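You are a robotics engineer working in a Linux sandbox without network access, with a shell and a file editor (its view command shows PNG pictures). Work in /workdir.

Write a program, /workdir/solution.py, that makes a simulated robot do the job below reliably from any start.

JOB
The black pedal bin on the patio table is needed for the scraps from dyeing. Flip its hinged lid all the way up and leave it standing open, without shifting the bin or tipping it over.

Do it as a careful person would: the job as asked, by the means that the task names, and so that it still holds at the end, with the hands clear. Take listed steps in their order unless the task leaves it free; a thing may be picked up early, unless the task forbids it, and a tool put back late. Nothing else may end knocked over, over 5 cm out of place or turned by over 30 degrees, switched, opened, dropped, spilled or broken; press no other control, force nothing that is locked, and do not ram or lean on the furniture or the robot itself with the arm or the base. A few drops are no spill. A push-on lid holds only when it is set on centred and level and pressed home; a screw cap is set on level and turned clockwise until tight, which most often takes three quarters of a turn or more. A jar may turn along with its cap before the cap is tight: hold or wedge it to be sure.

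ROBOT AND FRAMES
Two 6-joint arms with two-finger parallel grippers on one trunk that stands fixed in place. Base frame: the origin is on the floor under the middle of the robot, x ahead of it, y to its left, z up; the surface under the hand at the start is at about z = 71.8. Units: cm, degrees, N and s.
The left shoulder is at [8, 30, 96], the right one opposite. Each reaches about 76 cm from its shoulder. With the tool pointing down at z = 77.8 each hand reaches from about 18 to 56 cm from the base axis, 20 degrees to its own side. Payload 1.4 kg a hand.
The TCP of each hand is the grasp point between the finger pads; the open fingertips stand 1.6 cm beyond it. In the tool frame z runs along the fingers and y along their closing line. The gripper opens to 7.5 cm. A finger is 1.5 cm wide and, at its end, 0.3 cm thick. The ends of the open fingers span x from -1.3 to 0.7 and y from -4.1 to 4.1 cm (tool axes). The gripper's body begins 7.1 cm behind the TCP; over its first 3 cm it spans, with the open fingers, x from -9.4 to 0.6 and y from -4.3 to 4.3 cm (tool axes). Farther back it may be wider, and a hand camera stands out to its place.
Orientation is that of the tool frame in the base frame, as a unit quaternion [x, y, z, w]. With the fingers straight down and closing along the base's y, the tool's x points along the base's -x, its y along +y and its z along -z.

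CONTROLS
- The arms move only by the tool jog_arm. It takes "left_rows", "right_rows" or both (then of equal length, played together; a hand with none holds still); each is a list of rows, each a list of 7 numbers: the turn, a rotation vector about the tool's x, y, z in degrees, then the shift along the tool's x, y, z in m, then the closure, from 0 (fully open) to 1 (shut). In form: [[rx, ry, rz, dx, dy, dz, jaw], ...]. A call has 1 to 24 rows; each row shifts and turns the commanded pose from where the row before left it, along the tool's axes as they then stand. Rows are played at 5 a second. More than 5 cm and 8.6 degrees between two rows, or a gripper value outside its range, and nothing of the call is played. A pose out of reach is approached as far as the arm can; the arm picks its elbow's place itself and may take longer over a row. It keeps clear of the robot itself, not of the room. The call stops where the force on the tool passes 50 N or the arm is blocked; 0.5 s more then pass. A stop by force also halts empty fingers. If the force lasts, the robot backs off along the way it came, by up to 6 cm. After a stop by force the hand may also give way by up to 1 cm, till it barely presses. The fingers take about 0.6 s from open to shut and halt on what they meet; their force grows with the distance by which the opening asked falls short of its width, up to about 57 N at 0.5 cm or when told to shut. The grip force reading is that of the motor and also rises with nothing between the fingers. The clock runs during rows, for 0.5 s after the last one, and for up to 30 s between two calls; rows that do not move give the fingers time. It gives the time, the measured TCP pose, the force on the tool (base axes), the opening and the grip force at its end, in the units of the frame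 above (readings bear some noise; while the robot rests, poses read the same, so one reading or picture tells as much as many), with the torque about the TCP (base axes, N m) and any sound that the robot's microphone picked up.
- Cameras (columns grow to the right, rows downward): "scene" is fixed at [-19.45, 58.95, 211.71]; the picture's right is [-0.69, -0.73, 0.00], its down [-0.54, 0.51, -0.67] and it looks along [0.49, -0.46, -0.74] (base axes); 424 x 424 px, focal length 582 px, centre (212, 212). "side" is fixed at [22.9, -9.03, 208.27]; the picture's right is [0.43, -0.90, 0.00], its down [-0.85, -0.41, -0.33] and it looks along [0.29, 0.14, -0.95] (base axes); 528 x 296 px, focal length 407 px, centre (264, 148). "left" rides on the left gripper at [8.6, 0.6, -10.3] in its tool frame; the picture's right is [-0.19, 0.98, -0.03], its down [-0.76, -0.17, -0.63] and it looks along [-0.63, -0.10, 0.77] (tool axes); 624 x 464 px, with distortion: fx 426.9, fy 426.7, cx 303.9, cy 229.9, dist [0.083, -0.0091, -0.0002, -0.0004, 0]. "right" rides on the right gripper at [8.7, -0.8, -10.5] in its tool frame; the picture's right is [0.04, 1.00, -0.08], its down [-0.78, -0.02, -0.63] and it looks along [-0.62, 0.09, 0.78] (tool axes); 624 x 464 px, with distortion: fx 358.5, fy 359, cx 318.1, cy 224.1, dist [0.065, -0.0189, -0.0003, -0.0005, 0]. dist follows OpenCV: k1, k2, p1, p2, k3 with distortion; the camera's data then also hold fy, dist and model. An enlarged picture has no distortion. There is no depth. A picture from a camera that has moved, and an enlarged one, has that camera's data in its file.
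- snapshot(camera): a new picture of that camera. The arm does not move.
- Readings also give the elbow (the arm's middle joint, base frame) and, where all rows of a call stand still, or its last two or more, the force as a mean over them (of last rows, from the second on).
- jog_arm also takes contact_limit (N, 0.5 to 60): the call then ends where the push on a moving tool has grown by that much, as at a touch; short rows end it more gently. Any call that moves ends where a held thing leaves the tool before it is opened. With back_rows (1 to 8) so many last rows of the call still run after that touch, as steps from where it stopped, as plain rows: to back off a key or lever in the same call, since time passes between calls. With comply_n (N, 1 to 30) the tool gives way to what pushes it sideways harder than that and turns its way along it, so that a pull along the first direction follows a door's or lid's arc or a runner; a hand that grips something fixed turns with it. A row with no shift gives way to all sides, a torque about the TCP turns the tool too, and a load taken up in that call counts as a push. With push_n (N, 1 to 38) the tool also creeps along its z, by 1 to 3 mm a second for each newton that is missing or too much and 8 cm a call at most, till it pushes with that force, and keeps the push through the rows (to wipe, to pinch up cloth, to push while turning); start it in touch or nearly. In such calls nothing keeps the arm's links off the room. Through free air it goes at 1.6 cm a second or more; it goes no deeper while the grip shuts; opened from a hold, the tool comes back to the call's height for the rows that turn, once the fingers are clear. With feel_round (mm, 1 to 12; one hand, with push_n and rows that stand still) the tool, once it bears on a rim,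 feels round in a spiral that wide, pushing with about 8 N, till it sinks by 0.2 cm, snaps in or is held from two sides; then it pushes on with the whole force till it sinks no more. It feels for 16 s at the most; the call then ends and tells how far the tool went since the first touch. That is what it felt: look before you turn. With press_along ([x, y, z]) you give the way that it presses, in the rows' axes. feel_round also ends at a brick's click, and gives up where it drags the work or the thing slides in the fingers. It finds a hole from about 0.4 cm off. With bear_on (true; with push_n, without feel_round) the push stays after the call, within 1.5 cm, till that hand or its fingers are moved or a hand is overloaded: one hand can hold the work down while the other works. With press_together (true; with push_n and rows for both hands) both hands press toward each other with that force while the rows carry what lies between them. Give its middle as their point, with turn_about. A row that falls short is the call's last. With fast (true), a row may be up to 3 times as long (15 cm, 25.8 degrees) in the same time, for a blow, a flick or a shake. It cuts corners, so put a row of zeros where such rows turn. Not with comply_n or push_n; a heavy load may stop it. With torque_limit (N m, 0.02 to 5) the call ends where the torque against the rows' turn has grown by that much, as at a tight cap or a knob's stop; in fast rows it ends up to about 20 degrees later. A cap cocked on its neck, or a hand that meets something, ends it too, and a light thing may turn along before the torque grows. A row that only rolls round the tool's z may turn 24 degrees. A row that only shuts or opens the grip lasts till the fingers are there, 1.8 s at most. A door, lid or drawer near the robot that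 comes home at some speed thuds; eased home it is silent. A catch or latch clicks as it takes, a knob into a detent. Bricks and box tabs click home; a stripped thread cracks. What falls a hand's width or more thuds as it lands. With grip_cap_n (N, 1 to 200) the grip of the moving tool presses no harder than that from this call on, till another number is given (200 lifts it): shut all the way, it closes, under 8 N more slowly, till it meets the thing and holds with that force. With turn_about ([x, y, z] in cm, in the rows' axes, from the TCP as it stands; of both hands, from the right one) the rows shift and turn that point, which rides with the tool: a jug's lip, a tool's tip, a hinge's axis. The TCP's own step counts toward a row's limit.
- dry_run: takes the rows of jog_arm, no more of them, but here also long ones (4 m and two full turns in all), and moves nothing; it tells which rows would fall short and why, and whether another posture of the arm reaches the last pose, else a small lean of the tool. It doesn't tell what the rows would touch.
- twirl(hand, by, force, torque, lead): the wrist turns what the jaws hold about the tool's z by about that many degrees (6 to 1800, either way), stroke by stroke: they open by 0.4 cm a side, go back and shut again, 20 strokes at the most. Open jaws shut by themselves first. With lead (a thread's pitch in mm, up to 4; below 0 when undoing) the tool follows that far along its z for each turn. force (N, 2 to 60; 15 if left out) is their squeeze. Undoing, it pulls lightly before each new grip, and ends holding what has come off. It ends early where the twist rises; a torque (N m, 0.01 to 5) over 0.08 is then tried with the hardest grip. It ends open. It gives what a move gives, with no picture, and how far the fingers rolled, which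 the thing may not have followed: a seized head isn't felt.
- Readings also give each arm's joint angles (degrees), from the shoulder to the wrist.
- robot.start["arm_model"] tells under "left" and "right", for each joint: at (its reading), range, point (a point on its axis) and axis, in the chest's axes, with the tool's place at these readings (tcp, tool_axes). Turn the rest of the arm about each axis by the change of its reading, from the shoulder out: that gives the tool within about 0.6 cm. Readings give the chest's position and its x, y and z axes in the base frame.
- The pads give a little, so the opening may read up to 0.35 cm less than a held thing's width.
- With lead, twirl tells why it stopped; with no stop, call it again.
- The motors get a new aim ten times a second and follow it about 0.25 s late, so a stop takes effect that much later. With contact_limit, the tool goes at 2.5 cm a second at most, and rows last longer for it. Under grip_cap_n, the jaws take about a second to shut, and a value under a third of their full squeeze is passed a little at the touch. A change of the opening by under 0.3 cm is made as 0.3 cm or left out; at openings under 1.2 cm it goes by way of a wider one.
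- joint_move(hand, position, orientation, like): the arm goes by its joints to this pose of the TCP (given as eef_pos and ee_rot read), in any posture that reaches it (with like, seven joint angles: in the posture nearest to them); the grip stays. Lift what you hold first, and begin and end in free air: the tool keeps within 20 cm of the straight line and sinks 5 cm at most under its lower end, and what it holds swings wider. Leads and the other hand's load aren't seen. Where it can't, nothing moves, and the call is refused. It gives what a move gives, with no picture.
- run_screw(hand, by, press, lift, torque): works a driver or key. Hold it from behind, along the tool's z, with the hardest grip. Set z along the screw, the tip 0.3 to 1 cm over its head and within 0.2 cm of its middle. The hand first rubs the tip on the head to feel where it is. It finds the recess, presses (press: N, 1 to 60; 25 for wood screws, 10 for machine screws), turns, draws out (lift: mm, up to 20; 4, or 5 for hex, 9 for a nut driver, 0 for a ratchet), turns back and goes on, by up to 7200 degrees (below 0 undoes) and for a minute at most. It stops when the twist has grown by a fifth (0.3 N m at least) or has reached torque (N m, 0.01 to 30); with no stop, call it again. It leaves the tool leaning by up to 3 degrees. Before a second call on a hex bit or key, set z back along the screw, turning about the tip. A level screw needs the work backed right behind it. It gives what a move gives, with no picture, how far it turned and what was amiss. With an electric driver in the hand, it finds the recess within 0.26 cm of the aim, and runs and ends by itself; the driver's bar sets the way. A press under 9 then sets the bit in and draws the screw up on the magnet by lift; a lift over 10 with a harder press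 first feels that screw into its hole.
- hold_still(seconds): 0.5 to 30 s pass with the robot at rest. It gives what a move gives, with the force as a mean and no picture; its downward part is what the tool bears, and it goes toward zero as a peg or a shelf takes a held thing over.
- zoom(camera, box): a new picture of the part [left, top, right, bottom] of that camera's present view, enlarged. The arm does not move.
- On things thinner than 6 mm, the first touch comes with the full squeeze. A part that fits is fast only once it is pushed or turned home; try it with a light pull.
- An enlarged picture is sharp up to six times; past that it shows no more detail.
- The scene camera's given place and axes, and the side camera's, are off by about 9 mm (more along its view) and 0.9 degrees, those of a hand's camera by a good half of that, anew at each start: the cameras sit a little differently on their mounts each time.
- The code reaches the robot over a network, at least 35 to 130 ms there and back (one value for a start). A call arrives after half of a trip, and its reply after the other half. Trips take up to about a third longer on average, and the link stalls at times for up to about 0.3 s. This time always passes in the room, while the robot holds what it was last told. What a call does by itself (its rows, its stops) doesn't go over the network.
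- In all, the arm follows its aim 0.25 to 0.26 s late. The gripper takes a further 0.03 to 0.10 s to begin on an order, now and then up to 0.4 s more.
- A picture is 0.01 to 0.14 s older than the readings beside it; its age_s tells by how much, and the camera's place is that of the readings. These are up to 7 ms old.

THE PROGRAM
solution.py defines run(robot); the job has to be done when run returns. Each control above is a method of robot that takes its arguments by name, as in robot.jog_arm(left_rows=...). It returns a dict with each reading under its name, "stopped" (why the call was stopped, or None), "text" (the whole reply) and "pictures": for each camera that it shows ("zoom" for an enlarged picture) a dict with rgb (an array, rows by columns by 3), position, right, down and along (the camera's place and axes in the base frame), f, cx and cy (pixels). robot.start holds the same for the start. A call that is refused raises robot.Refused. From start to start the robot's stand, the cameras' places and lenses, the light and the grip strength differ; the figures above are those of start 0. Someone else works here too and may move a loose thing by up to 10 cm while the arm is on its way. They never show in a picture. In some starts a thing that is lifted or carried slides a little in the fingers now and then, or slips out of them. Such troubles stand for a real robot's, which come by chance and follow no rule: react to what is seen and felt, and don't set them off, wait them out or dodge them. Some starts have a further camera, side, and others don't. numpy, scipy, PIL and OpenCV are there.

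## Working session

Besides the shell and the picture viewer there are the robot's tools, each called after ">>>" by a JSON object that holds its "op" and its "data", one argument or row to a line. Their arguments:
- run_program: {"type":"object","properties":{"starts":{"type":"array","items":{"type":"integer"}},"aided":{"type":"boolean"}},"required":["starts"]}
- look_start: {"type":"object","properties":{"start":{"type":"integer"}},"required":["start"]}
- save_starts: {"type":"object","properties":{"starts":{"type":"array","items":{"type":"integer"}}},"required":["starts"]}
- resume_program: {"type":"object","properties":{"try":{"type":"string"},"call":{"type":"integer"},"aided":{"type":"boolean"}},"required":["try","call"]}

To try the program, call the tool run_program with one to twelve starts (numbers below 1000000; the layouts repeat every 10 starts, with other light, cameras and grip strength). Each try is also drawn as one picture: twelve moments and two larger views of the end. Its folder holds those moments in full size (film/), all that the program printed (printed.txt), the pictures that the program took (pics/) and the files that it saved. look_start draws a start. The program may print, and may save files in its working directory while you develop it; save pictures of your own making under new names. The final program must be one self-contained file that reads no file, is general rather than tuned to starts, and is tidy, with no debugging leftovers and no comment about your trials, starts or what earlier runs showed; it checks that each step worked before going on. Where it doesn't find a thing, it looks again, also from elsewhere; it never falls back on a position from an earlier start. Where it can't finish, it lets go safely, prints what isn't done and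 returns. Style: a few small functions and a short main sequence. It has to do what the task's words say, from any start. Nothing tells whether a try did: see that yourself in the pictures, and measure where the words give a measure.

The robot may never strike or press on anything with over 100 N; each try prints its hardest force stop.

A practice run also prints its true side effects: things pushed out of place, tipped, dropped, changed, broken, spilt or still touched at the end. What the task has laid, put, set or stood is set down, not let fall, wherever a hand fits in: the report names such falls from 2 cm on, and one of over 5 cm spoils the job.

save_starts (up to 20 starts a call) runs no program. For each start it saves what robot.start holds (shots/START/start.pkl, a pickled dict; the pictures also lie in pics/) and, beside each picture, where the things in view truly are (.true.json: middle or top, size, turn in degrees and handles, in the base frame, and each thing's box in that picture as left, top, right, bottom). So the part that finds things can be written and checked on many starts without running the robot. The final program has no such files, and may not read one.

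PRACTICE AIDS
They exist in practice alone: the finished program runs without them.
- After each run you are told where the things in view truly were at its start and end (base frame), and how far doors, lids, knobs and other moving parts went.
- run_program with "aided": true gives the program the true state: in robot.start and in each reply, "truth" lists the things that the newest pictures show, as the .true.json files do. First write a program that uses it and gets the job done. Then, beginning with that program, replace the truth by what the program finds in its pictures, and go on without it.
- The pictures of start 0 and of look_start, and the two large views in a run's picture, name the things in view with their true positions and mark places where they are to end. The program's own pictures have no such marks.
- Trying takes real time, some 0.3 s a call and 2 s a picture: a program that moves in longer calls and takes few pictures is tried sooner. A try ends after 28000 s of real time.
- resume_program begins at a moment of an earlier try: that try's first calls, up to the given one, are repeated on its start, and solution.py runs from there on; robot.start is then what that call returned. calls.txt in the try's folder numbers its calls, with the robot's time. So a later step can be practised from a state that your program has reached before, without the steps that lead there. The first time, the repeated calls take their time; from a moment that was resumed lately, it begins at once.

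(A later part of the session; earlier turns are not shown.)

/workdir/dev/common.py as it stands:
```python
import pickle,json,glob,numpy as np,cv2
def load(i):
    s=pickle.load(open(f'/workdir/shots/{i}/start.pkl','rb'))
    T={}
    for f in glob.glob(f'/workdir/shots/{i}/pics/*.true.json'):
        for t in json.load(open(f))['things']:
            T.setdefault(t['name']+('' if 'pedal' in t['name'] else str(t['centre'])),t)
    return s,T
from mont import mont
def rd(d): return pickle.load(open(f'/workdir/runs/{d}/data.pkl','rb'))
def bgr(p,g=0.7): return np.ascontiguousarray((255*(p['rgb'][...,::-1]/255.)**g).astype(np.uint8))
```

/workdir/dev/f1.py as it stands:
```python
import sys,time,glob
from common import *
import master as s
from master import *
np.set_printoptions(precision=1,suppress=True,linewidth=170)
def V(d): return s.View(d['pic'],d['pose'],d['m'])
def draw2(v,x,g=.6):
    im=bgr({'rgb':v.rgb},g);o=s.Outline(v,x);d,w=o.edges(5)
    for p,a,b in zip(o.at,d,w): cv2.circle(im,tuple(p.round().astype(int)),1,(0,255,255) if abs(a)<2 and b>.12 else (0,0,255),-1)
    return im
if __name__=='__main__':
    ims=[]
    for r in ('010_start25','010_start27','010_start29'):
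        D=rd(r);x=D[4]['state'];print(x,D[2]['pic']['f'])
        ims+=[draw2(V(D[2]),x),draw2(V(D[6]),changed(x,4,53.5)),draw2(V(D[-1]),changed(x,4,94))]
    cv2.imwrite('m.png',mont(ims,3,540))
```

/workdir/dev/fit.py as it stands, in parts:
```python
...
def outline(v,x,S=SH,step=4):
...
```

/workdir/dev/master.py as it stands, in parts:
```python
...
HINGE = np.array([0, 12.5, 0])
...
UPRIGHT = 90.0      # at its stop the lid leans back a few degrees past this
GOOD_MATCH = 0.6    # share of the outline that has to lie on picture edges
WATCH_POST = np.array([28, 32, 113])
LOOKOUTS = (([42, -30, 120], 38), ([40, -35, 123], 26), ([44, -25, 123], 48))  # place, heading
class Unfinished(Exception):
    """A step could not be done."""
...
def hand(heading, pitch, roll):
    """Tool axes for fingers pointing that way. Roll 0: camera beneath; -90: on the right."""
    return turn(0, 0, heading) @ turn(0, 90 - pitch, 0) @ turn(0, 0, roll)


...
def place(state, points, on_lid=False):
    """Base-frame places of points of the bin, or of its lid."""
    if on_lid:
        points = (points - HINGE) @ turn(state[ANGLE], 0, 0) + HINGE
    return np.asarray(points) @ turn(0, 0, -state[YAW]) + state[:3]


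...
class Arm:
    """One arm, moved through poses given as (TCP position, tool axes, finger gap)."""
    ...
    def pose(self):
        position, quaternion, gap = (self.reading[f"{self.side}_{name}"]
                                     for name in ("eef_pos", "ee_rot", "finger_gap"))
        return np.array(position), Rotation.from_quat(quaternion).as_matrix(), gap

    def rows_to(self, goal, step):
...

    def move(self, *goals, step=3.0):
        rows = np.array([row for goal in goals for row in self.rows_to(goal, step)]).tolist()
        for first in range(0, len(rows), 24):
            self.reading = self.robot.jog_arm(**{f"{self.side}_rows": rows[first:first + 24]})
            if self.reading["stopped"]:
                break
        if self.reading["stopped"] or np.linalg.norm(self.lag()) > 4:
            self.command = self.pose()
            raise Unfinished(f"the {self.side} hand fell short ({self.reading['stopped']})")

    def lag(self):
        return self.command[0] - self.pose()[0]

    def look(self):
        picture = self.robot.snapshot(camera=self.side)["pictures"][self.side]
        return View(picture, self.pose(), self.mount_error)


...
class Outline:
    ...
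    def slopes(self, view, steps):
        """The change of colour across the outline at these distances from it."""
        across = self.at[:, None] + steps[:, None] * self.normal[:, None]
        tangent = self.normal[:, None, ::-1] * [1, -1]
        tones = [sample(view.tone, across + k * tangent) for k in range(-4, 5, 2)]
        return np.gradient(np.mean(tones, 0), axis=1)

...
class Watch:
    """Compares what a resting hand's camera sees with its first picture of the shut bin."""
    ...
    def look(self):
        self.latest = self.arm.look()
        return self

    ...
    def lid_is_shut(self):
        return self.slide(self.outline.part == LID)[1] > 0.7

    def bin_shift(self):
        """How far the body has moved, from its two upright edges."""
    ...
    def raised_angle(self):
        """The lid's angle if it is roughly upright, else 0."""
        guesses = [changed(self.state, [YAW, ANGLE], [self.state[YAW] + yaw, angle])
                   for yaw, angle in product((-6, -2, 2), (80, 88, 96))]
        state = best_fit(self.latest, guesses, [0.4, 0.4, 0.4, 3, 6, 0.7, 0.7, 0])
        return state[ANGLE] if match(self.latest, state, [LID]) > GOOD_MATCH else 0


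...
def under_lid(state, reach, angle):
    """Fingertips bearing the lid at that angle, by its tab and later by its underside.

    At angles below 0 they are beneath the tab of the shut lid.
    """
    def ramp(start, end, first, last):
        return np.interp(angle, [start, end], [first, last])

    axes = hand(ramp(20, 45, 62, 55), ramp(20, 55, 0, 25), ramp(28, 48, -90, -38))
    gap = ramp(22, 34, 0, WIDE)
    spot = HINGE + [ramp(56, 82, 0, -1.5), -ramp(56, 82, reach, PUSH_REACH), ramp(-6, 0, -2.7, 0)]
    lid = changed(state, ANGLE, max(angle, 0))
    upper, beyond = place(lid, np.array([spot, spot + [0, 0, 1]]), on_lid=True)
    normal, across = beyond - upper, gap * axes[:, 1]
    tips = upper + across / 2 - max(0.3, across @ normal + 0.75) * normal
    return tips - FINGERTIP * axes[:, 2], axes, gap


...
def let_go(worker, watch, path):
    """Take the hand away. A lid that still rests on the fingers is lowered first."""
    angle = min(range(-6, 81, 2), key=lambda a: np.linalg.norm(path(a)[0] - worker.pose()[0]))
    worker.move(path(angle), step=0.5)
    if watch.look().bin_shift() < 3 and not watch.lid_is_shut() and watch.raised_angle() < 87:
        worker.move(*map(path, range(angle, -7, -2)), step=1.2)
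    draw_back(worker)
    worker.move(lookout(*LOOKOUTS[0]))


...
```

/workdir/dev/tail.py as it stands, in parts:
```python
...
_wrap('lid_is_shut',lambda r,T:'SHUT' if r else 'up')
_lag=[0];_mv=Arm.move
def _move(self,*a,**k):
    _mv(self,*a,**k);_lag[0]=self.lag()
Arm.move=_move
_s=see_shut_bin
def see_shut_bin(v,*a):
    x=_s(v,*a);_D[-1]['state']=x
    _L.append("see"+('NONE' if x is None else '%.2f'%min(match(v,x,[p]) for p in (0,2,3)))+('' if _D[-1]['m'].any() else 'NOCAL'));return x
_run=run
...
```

```bash
cd /workdir; python3 - <<'E'
s=open('dev/master.py').read()
a=s.index('    def move(self'); b=s.index('    def look(self):\n        picture')
s=s[:a]+'''    def move(self, *goals, step=3.0):
        rows = np.array([row for goal in goals for row in self.rows_to(goal, step)]).tolist()
        goal, _, gap = self.command
        for first in range(0, len(rows), 24):
            self.reading = self.robot.jog_arm(**{f"{self.side}_rows": rows[first:first + 24]})
            if self.reading["stopped"] or "short by" in self.reading["text"]:
                self.command = *self.pose()[:2], gap    # later rows start from where it got to
                break
        if self.reading["stopped"] or np.linalg.norm(goal - self.pose()[0]) > 4:
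            reason = self.reading["stopped"] or "its goal was not reached"
            raise Unfinished(f"the {self.side} hand stopped: {reason}")

'''+s[b:]
s=s.replace('''    spot = HINGE + [ramp(56, 82, 0, -1.5), -ramp''','''    stretch = np.linalg.norm(place(state, HINGE)[:2] - RIGHT_SHOULDER)
    aside = np.interp(stretch, [73, 77], [-1.5, -5])    # a far lid is pushed on its nearer half
    spot = HINGE + [ramp(56, 82, 0, aside), -ramp''')
s=s.replace("WATCH_POST = ","RIGHT_SHOULDER = np.array([8, -30])\nWATCH_POST = ",1)
open('dev/master.py','w').write(s)
t=open('dev/tail.py').read()
a=t.index('_lag=[0]');b=t.index('_s=see_shut')
t=t[:a]+'''_mv=Arm.move
def _move(self,*a,**k):
    _mv(self,*a,**k)
    if 'short by' in self.reading['text']: _L.append('SHORT')
    for l in self.reading['text'].splitlines():
        if 'sound' in l or 'thud' in l or 'heard' in l: _L.append(l)
Arm.move=_move
'''+t[b:]
open('dev/tail.py','w').write(t)
E
cat dev/master.py dev/tail.py > solution.py; cat >> solution.py <<'E'
RIGHT_SHOULDER=np.array([-20,-60])
_ll=lift_lid;_n=[0]
def lift_lid(w,watch,path):
    _n[0]+=1
    if _n[0]>1: return _ll(w,watch,path)
    w.move(*map(path,range(0,57,2)),step=1.2);return False
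_fb=find_bin
def find_bin(w):
    if _n[0]: w.move(([42,-30,120],hand(38,-15,-110),7.5))
    return _fb(w)
E
python3 -c "import solution"
```

```text
(no output)
```

>>> {"op": "run_program", "data": {
  "starts": [26,29],
  "aided": true
}}

```text
start 26: the program ran to its end; ended at 103 s after 69 calls; force stops 0; side effects: none; picture: runs/012_start26/film.png
truly, at the start (base frame, cm): pedal bin lid middle [58.5, 11.8, 107.8], turned to -0.0 degrees (shut 0.0, open 94.0); yellow nozzle cap middle [45.8, 47.7, 83.1], turned -74.0 degrees; large white rubber band middle [35.6, 40.7, 71.6], its own corners [[32.9, 42.6, 71.6], [35.9, 37.6, 71.6], [38.7, 39.0, 71.6], [35.1, 43.7, 71.6]], 100% lying open; yellow dye bottle middle [45.8, 47.7, 76.9], turned -74.0 degrees; purple nozzle cap middle [51.2, 53.6, 83.1], turned 21.0 degrees; pedal bin middle [58.5, 11.9, 88.7], turned 6.0 degrees; large white rubber band middle [40.5, 52.7, 71.6], its own corners [[39.6, 55.8, 71.6], [37.5, 51.1, 71.6], [40.9, 49.7, 71.6], [44.0, 54.3, 71.6]], 100% lying open; purple dye bottle middle [51.2, 53.6, 76.9], turned 21.0 degrees; pedal middle [60.1, -3.1, 75.4], turned to -0.0 degrees (shut 0.0, open 6.0); funnel middle [34.6, 63.7, 77.7], turned 16.0 degrees; white nozzle cap middle [45.5, 68.1, 83.1], turned -137.0 degrees; empty squeeze bottle middle [45.5, 68.1, 76.9], turned -137.0 degrees
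truly, at the end (base frame, cm): pedal bin lid middle [57.0, 26.6, 118.8], turned to 94.0 degrees (shut 0.0, open 94.0); yellow nozzle cap middle [45.8, 47.7, 83.1], turned -74.0 degrees; large white rubber band middle [35.6, 40.7, 71.6], its own corners [[32.9, 42.6, 71.6], [35.9, 37.6, 71.6], [38.7, 39.0, 71.6], [35.1, 43.7, 71.6]], 100% lying open; yellow dye bottle middle [45.8, 47.7, 76.9], turned -74.0 degrees; purple nozzle cap middle [51.2, 53.6, 83.1], turned 21.0 degrees
truly, parts that move: pedal bin lid turns from 0 (shut) to 94 (open) degrees: -0 at the start, -0 to 94 on the way, 94 at the end; pedal turns from 0 (shut) to 6 (open) degrees: -0 at the start, -0 to -0 on the way, -0 at the end
Done: the lid stands at 94.0 degrees, the bin moved 0.01 cm.

start 29: the program ran to its end; ended at 102 s after 67 calls; force stops 0; side effects: none; picture: runs/012_start29/film.png
truly, at the start (base frame, cm): pedal bin lid middle [51.1, 6.3, 108.1], turned to -0.0 degrees (shut 0.0, open 94.0); yellow nozzle cap middle [43.8, 43.8, 83.5], turned -83.0 degrees; yellow dye bottle middle [43.8, 43.8, 77.3], turned -83.0 degrees; large white rubber band middle [39.3, 49.5, 71.9], its own corners [[38.8, 52.7, 71.9], [36.0, 48.3, 71.9], [39.2, 46.4, 71.9], [42.9, 50.5, 71.9]], 100% lying open; pedal middle [50.5, -8.6, 75.7], turned to -0.0 degrees (shut 0.0, open 6.0); pedal bin middle [51.1, 6.4, 89.0], turned -3.0 degrees; purple nozzle cap middle [53.7, 56.5, 83.5], turned -19.0 degrees; purple dye bottle middle [53.7, 56.5, 77.3], turned -19.0 degrees; funnel middle [37.4, 60.5, 78.0], turned -16.0 degrees; white nozzle cap middle [49.6, 62.1, 83.5], turned -102.0 degrees; empty squeeze bottle middle [49.6, 62.1, 77.3], turned -102.0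 degrees; torn card hang tab middle [70.0, -44.1, 72.8], its own corners [[67.6, -40.2, 72.3], [66.3, -45.9, 72.3], [72.7, -49.6, 72.0], [74.3, -42.1, 72.0]], 100% lying open; pink nozzle cap middle [79.8, -45.3, 83.5], turned -93.0 degrees; pink dye bottle middle [79.9, -45.3, 77.3], turned -93.0 degrees
truly, at the end (base frame, cm): pedal bin lid middle [51.8, 21.2, 119.2], turned to 94.0 degrees (shut 0.0, open 94.0); yellow nozzle cap middle [43.8, 43.8, 83.5], turned -83.0 degrees; yellow dye bottle middle [43.8, 43.8, 77.3], turned -83.0 degrees; large white rubber band middle [32.7, 38.3, 71.9], its own corners [[30.3, 40.6, 71.9], [32.5, 35.2, 71.9], [35.5, 36.1, 71.9], [32.6, 41.3, 71.9]], 100% lying open; large white rubber band middle [30.7, 46.1, 71.9], its own corners [[28.0, 44.2, 71.9], [33.8, 44.7, 71.9], [32.5, 48.3, 71.9], [28.4, 47.9, 71.9]], 100% lying open
truly, parts that move: pedal bin lid turns from 0 (shut) to 94 (open) degrees: -0 at the start, -0 to 94 on the way, 94 at the end; pedal turns from 0 (shut) to 6 (open) degrees: -0 at the start, -0 to -0 on the way, -0 at the end
Done: the lid stands at 94.8 degrees, the bin moved 0.00 cm.
```

```bash
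cd /workdir; cat runs/012*/log.txt
```

```text
see0.89 see0.95 . . . . up 0.0(53.7) heard: thud 0.0(-0.0) SHORT see0.91 see0.98 . . . up . up . up . . 85.0(85.0) . 86.0(86.0) . 87.1(87.2) . 88.3(88.1) . 89.8(89.7) . 90.6(90.5) . 91.5(91.5) . 93.2(93.3) . 93.8(94.0) . 93.8(94.0) . up 93.7(94.0) 94.0(94.0) 94.0(94.0) .
see0.93 see0.87 . . . . up 0.0(53.0) heard: thud 0.0(-0.0) SHORT see0.93 see0.90 . . . up . up . up . . 85.3(84.7) . 86.8(85.9) . 88.2(87.2) . 89.5(88.6) . 90.7(89.6) . 91.8(90.7) . 92.8(92.1) . 94.7(94.0) . 94.8(94.0) . up 94.8(94.0) 94.8(94.0) 94.8(94.0) .
```

```bash
cd /workdir; sed -i 's/range(angle, -7, -2)), step=1.2)/range(angle, -7, -2)), step=0.4)/' dev/master.py
cat dev/master.py dev/tail.py > solution.py; cat >> solution.py <<'E'
def ease_to_stop(w,watch,path):
    raise Unfinished('forced')
E
cd dev; cat > f7.py <<'E'
from f1 import *
class A:
    def look(s): return V(s.d)
np.set_printoptions(precision=1)
for r in ['010_start2%d'%i for i in (0,1,2,3,4,5,6,7,9)]:
    D=rd(r);a=A();a.d=D[2];w=Watch(a,D[1]['state']);sh=[]
    for dx in (-100,-70,-50,-35,-25,-10,10,25,35,50,70,100):
        a.d=D[4];w.look();w.latest.tone=np.roll(w.latest.tone,dx,1);sh.append(w.bin_shift())
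    print(r,np.array(sh))
E
python3 f7.py
```

```text
010_start20 [inf inf inf inf 8.1 1.2 1.2 1.5 inf inf inf 1.5]
010_start21 [inf inf inf inf 9.  1.3 1.3 2.4 inf inf inf inf]
010_start22 [inf inf inf inf 2.2 1.3 1.3 2.3 inf inf inf 2.2]
010_start23 [inf inf inf 4.4 4.3 1.1 1.1 1.8 1.9 inf 4.  3.6]
010_start24 [inf inf inf inf inf 1.1 1.1 2.2 inf inf inf inf]
010_start25 [inf inf inf inf inf 1.2 1.2 2.1 inf inf inf 1.8]
010_start26 [inf inf inf inf inf 1.1 1.1 1.8 inf inf inf inf]
010_start27 [inf inf inf inf inf 0.9 0.9 1.5 4.8 inf inf inf]
010_start29 [inf 1.9 inf 1.7 1.5 1.  1.  1.5 inf inf inf inf]
```

>>> {"op": "run_program", "data": {
  "starts": [26],
  "aided": true
}}

```text
start 26: the program ran to its end; ended at 67 s after 31 calls; force stops 0; side effects: none; picture: runs/013_start26/film.png
truly, at the start (base frame, cm): pedal bin lid middle [58.5, 11.8, 107.8], turned to -0.0 degrees (shut 0.0, open 94.0); yellow nozzle cap middle [45.8, 47.7, 83.1], turned -74.0 degrees; large white rubber band middle [35.6, 40.7, 71.6], its own corners [[32.9, 42.6, 71.6], [35.9, 37.6, 71.6], [38.7, 39.0, 71.6], [35.1, 43.7, 71.6]], 100% lying open; yellow dye bottle middle [45.8, 47.7, 76.9], turned -74.0 degrees; purple nozzle cap middle [51.2, 53.6, 83.1], turned 21.0 degrees; pedal bin middle [58.5, 11.9, 88.7], turned 6.0 degrees; large white rubber band middle [40.5, 52.7, 71.6], its own corners [[39.6, 55.8, 71.6], [37.5, 51.1, 71.6], [40.9, 49.7, 71.6], [44.0, 54.3, 71.6]], 100% lying open; purple dye bottle middle [51.2, 53.6, 76.9], turned 21.0 degrees; pedal middle [60.1, -3.1, 75.4], turned to -0.0 degrees (shut 0.0, open 6.0); funnel middle [34.6, 63.7, 77.7], turned 16.0 degrees; white nozzle cap middle [45.5, 68.1, 83.1], turned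 -137.0 degrees; empty squeeze bottle middle [45.5, 68.1, 76.9], turned -137.0 degrees
truly, at the end (base frame, cm): pedal bin lid middle [57.3, 23.8, 119.0], turned to 81.2 degrees (shut 0.0, open 94.0); yellow nozzle cap middle [45.8, 47.7, 83.1], turned -74.0 degrees; large white rubber band middle [35.6, 40.7, 71.6], its own corners [[32.9, 42.6, 71.6], [35.9, 37.6, 71.6], [38.7, 39.0, 71.6], [35.1, 43.7, 71.6]], 100% lying open; yellow dye bottle middle [45.8, 47.7, 76.9], turned -74.0 degrees; purple nozzle cap middle [51.2, 53.6, 83.1], turned 21.0 degrees
truly, parts that move: pedal bin lid turns from 0 (shut) to 94 (open) degrees: -0 at the start, -0 to 81.2 on the way, 81.2 at the end; pedal turns from 0 (shut) to 6 (open) degrees: -0 at the start, -0 to -0 on the way, -0 at the end
Not done, the lid was not left standing at its stop: forced
```

```bash
cd /workdir; cat runs/013*/log.txt; sed -n '1,32p;/^class Watch/,$p' dev/master.py; awk 'length>100' dev/master.py; python3 -m pyflakes dev/master.py; wc -l dev/master.py
```

```text
see0.89 see0.90 . . . up . up . up . . up 81.4(81.2)
"""Flip the pedal bin's lid up to its stop and leave it standing.

The right hand finds the bin by fitting its outline to the hand camera's picture, lifts the lid
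by its tab and walks it up. The left hand's camera watches the lid's angle and the bin's body.

A bin state is [x, y, z, yaw, lid angle, hand error (rotation vector)], in cm and degrees. Its
origin is the middle of the rim at hinge height; the hinge lies toward +y, the tab toward -y.
"""
from functools import partial
from itertools import product

import cv2
import numpy as np
from scipy.optimize import least_squares
from scipy.spatial.transform import Rotation

YAW, ANGLE = 3, 4
BODY, COLLAR, LID, TAB = range(4)
HINGE = np.array([0, 12.5, 0])
FINGERTIP = 1.6     # beyond the TCP
WIDE = 7.5          # full finger gap
TAB_REACH = 25.8    # from the hinge to a fingertip under the tab
PUSH_REACH = 19.5   # from the hinge to the fingertips on the upright lid
UPRIGHT = 90.0      # at its stop the lid leans back a few degrees past this
GOOD_MATCH = 0.6    # share of the outline that has to lie on picture edges
RIGHT_SHOULDER = np.array([8, -30])
WATCH_POST = np.array([28, 32, 113])
LOOKOUTS = (([42, -30, 120], 38), ([40, -35, 123], 26), ([44, -25, 123], 48))  # place, heading


class Unfinished(Exception):
    """A step could not be done."""
class Watch:
    """Compares what a resting hand's camera sees with its first picture of the shut bin."""

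    def __init__(self, arm, state):
        self.arm = arm
        self.first = self.latest = arm.look()
        guesses = [np.r_[state[:5], error] for error in product((-3.5, 0, 3.5), repeat=3)]
        self.state = best_fit(self.first, guesses, [0.4, 0.4, 0.2, 0, 0, 1.5, 1.5, 1.5])
        self.outline = Outline(self.first, self.state)
        self.sees_bin = match(self.first, self.state, (BODY, LID)) > GOOD_MATCH

    def look(self):
        self.latest = self.arm.look()
        return self

    def slide(self, points):
        """How many pixels these outline points have slid outward, and how alike they look."""
        steps, slides = np.arange(-6.0, 4), np.sinh(np.linspace(-3.6, 3.6, 145))
        before = self.outline.slopes(self.first, steps)[points].ravel()
        now = np.array([self.outline.slopes(self.latest, steps + s)[points].ravel() for s in slides])
        likeness = now @ before / (np.linalg.norm(now, axis=1) * np.linalg.norm(before) + 1e-9)
        return slides[likeness.argmax()], likeness.max()

    def lid_is_shut(self):
        return self.slide(self.outline.part == LID)[1] > 0.7

    def bin_shift(self):
        """How far the body has moved, from its two upright edges."""
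        outline, state = self.outline, self.state
        per_cm = np.column_stack([outline.offsets(changed(state, k, state[k] + 1)) for k in (0, 1)])
        edges = [(outline.part == BODY) & (side * outline.normal[:, 0] > 0) for side in (-1, 1)]
        edges = [edge for edge in edges if edge.sum() > 5]
        slides, likeness = np.reshape([self.slide(edge) for edge in edges], (-1, 2)).T
        if not edges or likeness.max() < 0.5:
            return np.inf
        return np.linalg.norm(np.linalg.pinv([per_cm[edge].mean(0) for edge in edges]) @ slides)

    def raised_angle(self):
        """The lid's angle if it is roughly upright, else 0."""
        guesses = [changed(self.state, [YAW, ANGLE], [self.state[YAW] + yaw, angle])
                   for yaw, angle in product((-6, -2, 2), (80, 88, 96))]
        state = best_fit(self.latest, guesses, [0.4, 0.4, 0.4, 3, 6, 0.7, 0.7, 0])
        return state[ANGLE] if match(self.latest, state, [LID]) > GOOD_MATCH else 0


# ---------------------------------------------------------------- poses of the right hand

def lookout(position, heading):
    return position, hand(heading, -15, -92), WIDE


def before_tab(state, reach, height, gap, heading=62, pitch=0):
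    """Fingertips at that distance from the hinge and height over it, the camera beside them."""
    axes = hand(heading, pitch, -90)
    return place(state, HINGE + [0, -reach, height]) - FINGERTIP * axes[:, 2], axes, gap


def under_lid(state, reach, angle):
    """Fingertips bearing the lid at that angle, by its tab and later by its underside.

    At angles below 0 they are beneath the tab of the shut lid.
    """
    def ramp(start, end, first, last):
        return np.interp(angle, [start, end], [first, last])

    axes = hand(ramp(20, 45, 62, 55), ramp(20, 55, 0, 25), ramp(28, 48, -90, -38))
    gap = ramp(22, 34, 0, WIDE)
    stretch = np.linalg.norm(place(state, HINGE)[:2] - RIGHT_SHOULDER)
    aside = np.interp(stretch, [73, 77], [-1.5, -5])    # a far lid is pushed on its nearer half
    spot = HINGE + [ramp(56, 82, 0, aside), -ramp(56, 82, reach, PUSH_REACH), ramp(-6, 0, -2.7, 0)]
    lid = changed(state, ANGLE, max(angle, 0))
    upper, beyond = place(lid, np.array([spot, spot + [0, 0, 1]]), on_lid=True)
    normal, across = beyond - upper, gap * axes[:, 1]
    tips = upper + across / 2 - max(0.3, across @ normal + 0.75) * normal
    return tips - FINGERTIP * axes[:, 2], axes, gap


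# ---------------------------------------------------------------- the job

def raise_hands(worker, watcher):
    """Lift both hands off the table and check the working hand's camera against the sky."""
    watcher.move(([34, 31, 98], hand(0, -75, 0), WIDE), (WATCH_POST, hand(-22, -33, 0), WIDE))
    worker.move(([40, -31, 98], hand(0, -60, 0), WIDE))
    for heading, pitch in ((10, -5), (10, 10), (-15, 5)):
        worker.move(([40, -32, 112], hand(heading, pitch, 0), WIDE))
        error = mount_error(worker.look())
        if error is not None:
            worker.mount_error = error
            return


def find_bin(worker):
    for position, heading in LOOKOUTS:
        worker.move(lookout(position, heading))
        view = worker.look()
        state = see_shut_bin(view, candidates(view), np.arange(-40, 41.0))
        if state is not None:
            return state
    raise Unfinished("no shut bin was found")


def reach_under_tab(worker, watcher, reach):
    """Put the fingertips beneath the tab, looking anew if the bin is moved meanwhile.

    Returns the watch on the bin and the hand's path, which gives a pose for each lid angle.
    """
    for _ in range(4):
        state = find_bin(worker)
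        x, y, _ = place(state, HINGE) - WATCH_POST
        heading = np.clip(np.degrees(np.arctan2(y, x)) - 4, -40, 0)
        watcher.move((WATCH_POST, hand(heading, -33, 0), WIDE))
        worker.move(before_tab(state, 37, 7, WIDE, heading=50, pitch=-12))
        watch = Watch(watcher, state)
        state = see_shut_bin(worker.look(), [state], [state[YAW]])
        if state is None or not watch.sees_bin:
            continue
        path = partial(under_lid, state, reach)
        for pose in (before_tab(state, 32, 3, 0), before_tab(state, 31, -3, 0), path(-6)):
            worker.move(pose, step=1)
            if watch.look().bin_shift() > 0.5:
                draw_back(worker)
                break
        else:
            return watch, path
    raise Unfinished("the bin could not be located closely enough")


def lift_lid(worker, watch, path):
    """Raise the lid almost upright. False if it does not come along or the bin moves."""
    for low, high in ((0, 24), (26, 56), (58, 84)):
        worker.move(*map(path, range(low, high + 1, 2)), step=1.2)
        if watch.look().lid_is_shut() or watch.bin_shift() > 1:
            return False
    return True


def ease_to_stop(worker, watch, path):
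    """Push the lid on by degrees till it turns no farther or the bin begins to give."""
    angle, resting = 0, watch.bin_shift()
    for aim in range(87, 110):
        worker.move(path(aim), step=0.3)
        previous, angle = angle, watch.look().raised_angle()
        stalled = UPRIGHT + 2.5 < angle < previous + 0.3
        if stalled or watch.bin_shift() - resting > (0.07 if angle > UPRIGHT else 0.4):
            return


def draw_back(worker):
    position, axes, gap = worker.command
    worker.move((position - 8 * axes[:, 2], axes, gap), step=1.5)


def let_go(worker, watch, path):
    """Take the hand away. A lid that still rests on the fingers is lowered first."""
    angle = min(range(-6, 81, 2), key=lambda a: np.linalg.norm(path(a)[0] - worker.pose()[0]))
    worker.move(path(angle), step=0.5)
    if watch.look().bin_shift() < 3 and not watch.lid_is_shut() and watch.raised_angle() < 87:
        worker.move(*map(path, range(angle, -7, -2)), step=0.4)
    draw_back(worker)
    worker.move(lookout(*LOOKOUTS[0]))


def open_lid(worker, watcher):
    """Open the lid, reaching deeper after each miss. Returns the watch with its final look."""
    for reach in (TAB_REACH, TAB_REACH - 0.7, TAB_REACH - 1.4):
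        watch, path = reach_under_tab(worker, watcher, reach)
        try:
            if lift_lid(worker, watch, path):
                ease_to_stop(worker, watch, path)
        finally:
            let_go(worker, watch, path)
        if watch.look().raised_angle():
            return watch
    raise Unfinished("the lid did not come up and stay")


def run(robot):
    worker, watcher = Arm(robot, "right"), Arm(robot, "left")
    try:
        raise_hands(worker, watcher)
        watch = open_lid(worker, watcher)
        angle, shift = watch.raised_angle(), watch.bin_shift()
        verdict = "Done" if angle > UPRIGHT and shift < 1 else "Not fully done"
        print(f"{verdict}: the lid stands at {angle:.1f} degrees, the bin moved {shift:.2f} cm.")
    except (Unfinished, robot.Refused) as trouble:
        print(f"Not done, the lid was not left standing at its stop: {trouble}")
        now = np.array([self.outline.slopes(self.latest, steps + s)[points].ravel() for s in slides])
492 dev/master.py
python3.13: No module named pyflakes
```

```bash
cd /workdir; python3 - <<'E'
s=open('dev/master.py').read()
s=s.replace('''        before = self.outline.slopes(self.first, steps)[points].ravel()
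        now = np.array([self.outline.slopes(self.latest, steps + s)[points].ravel() for s in slides])
''','''        slopes = self.outline.slopes
        before = slopes(self.first, steps)[points].ravel()
        now = np.array([slopes(self.latest, steps + slide)[points].ravel() for slide in slides])
''')
s=s.replace('''    for _ in range(4):
        state = find_bin(worker)''','''    for swing in (0, -5, 4, -9):    # each new look is taken from another angle
        state = find_bin(worker)''')
s=s.replace("np.arctan2(y, x)) - 4, -40, 0)","np.arctan2(y, x)) - 4 + swing, -40, 0)").replace("heading=50, pitch=-12))","heading=50 + swing, pitch=-12))")
s=s.replace('''    if watch.look().bin_shift() < 3 and not watch.lid_is_shut() and watch.raised_angle() < 87:
''','''    in_place = watch.look().bin_shift() < 3
    if in_place and not watch.lid_is_shut() and watch.raised_angle() < UPRIGHT - 3:
''').replace("A lid that still rests on the fingers","A lid that may still rest on the fingers")
open('dev/master.py','w').write(s)
E
cp dev/master.py solution.py; python3 -c "import solution"; awk 'length>100' solution.py
```

```text
(no output)
```

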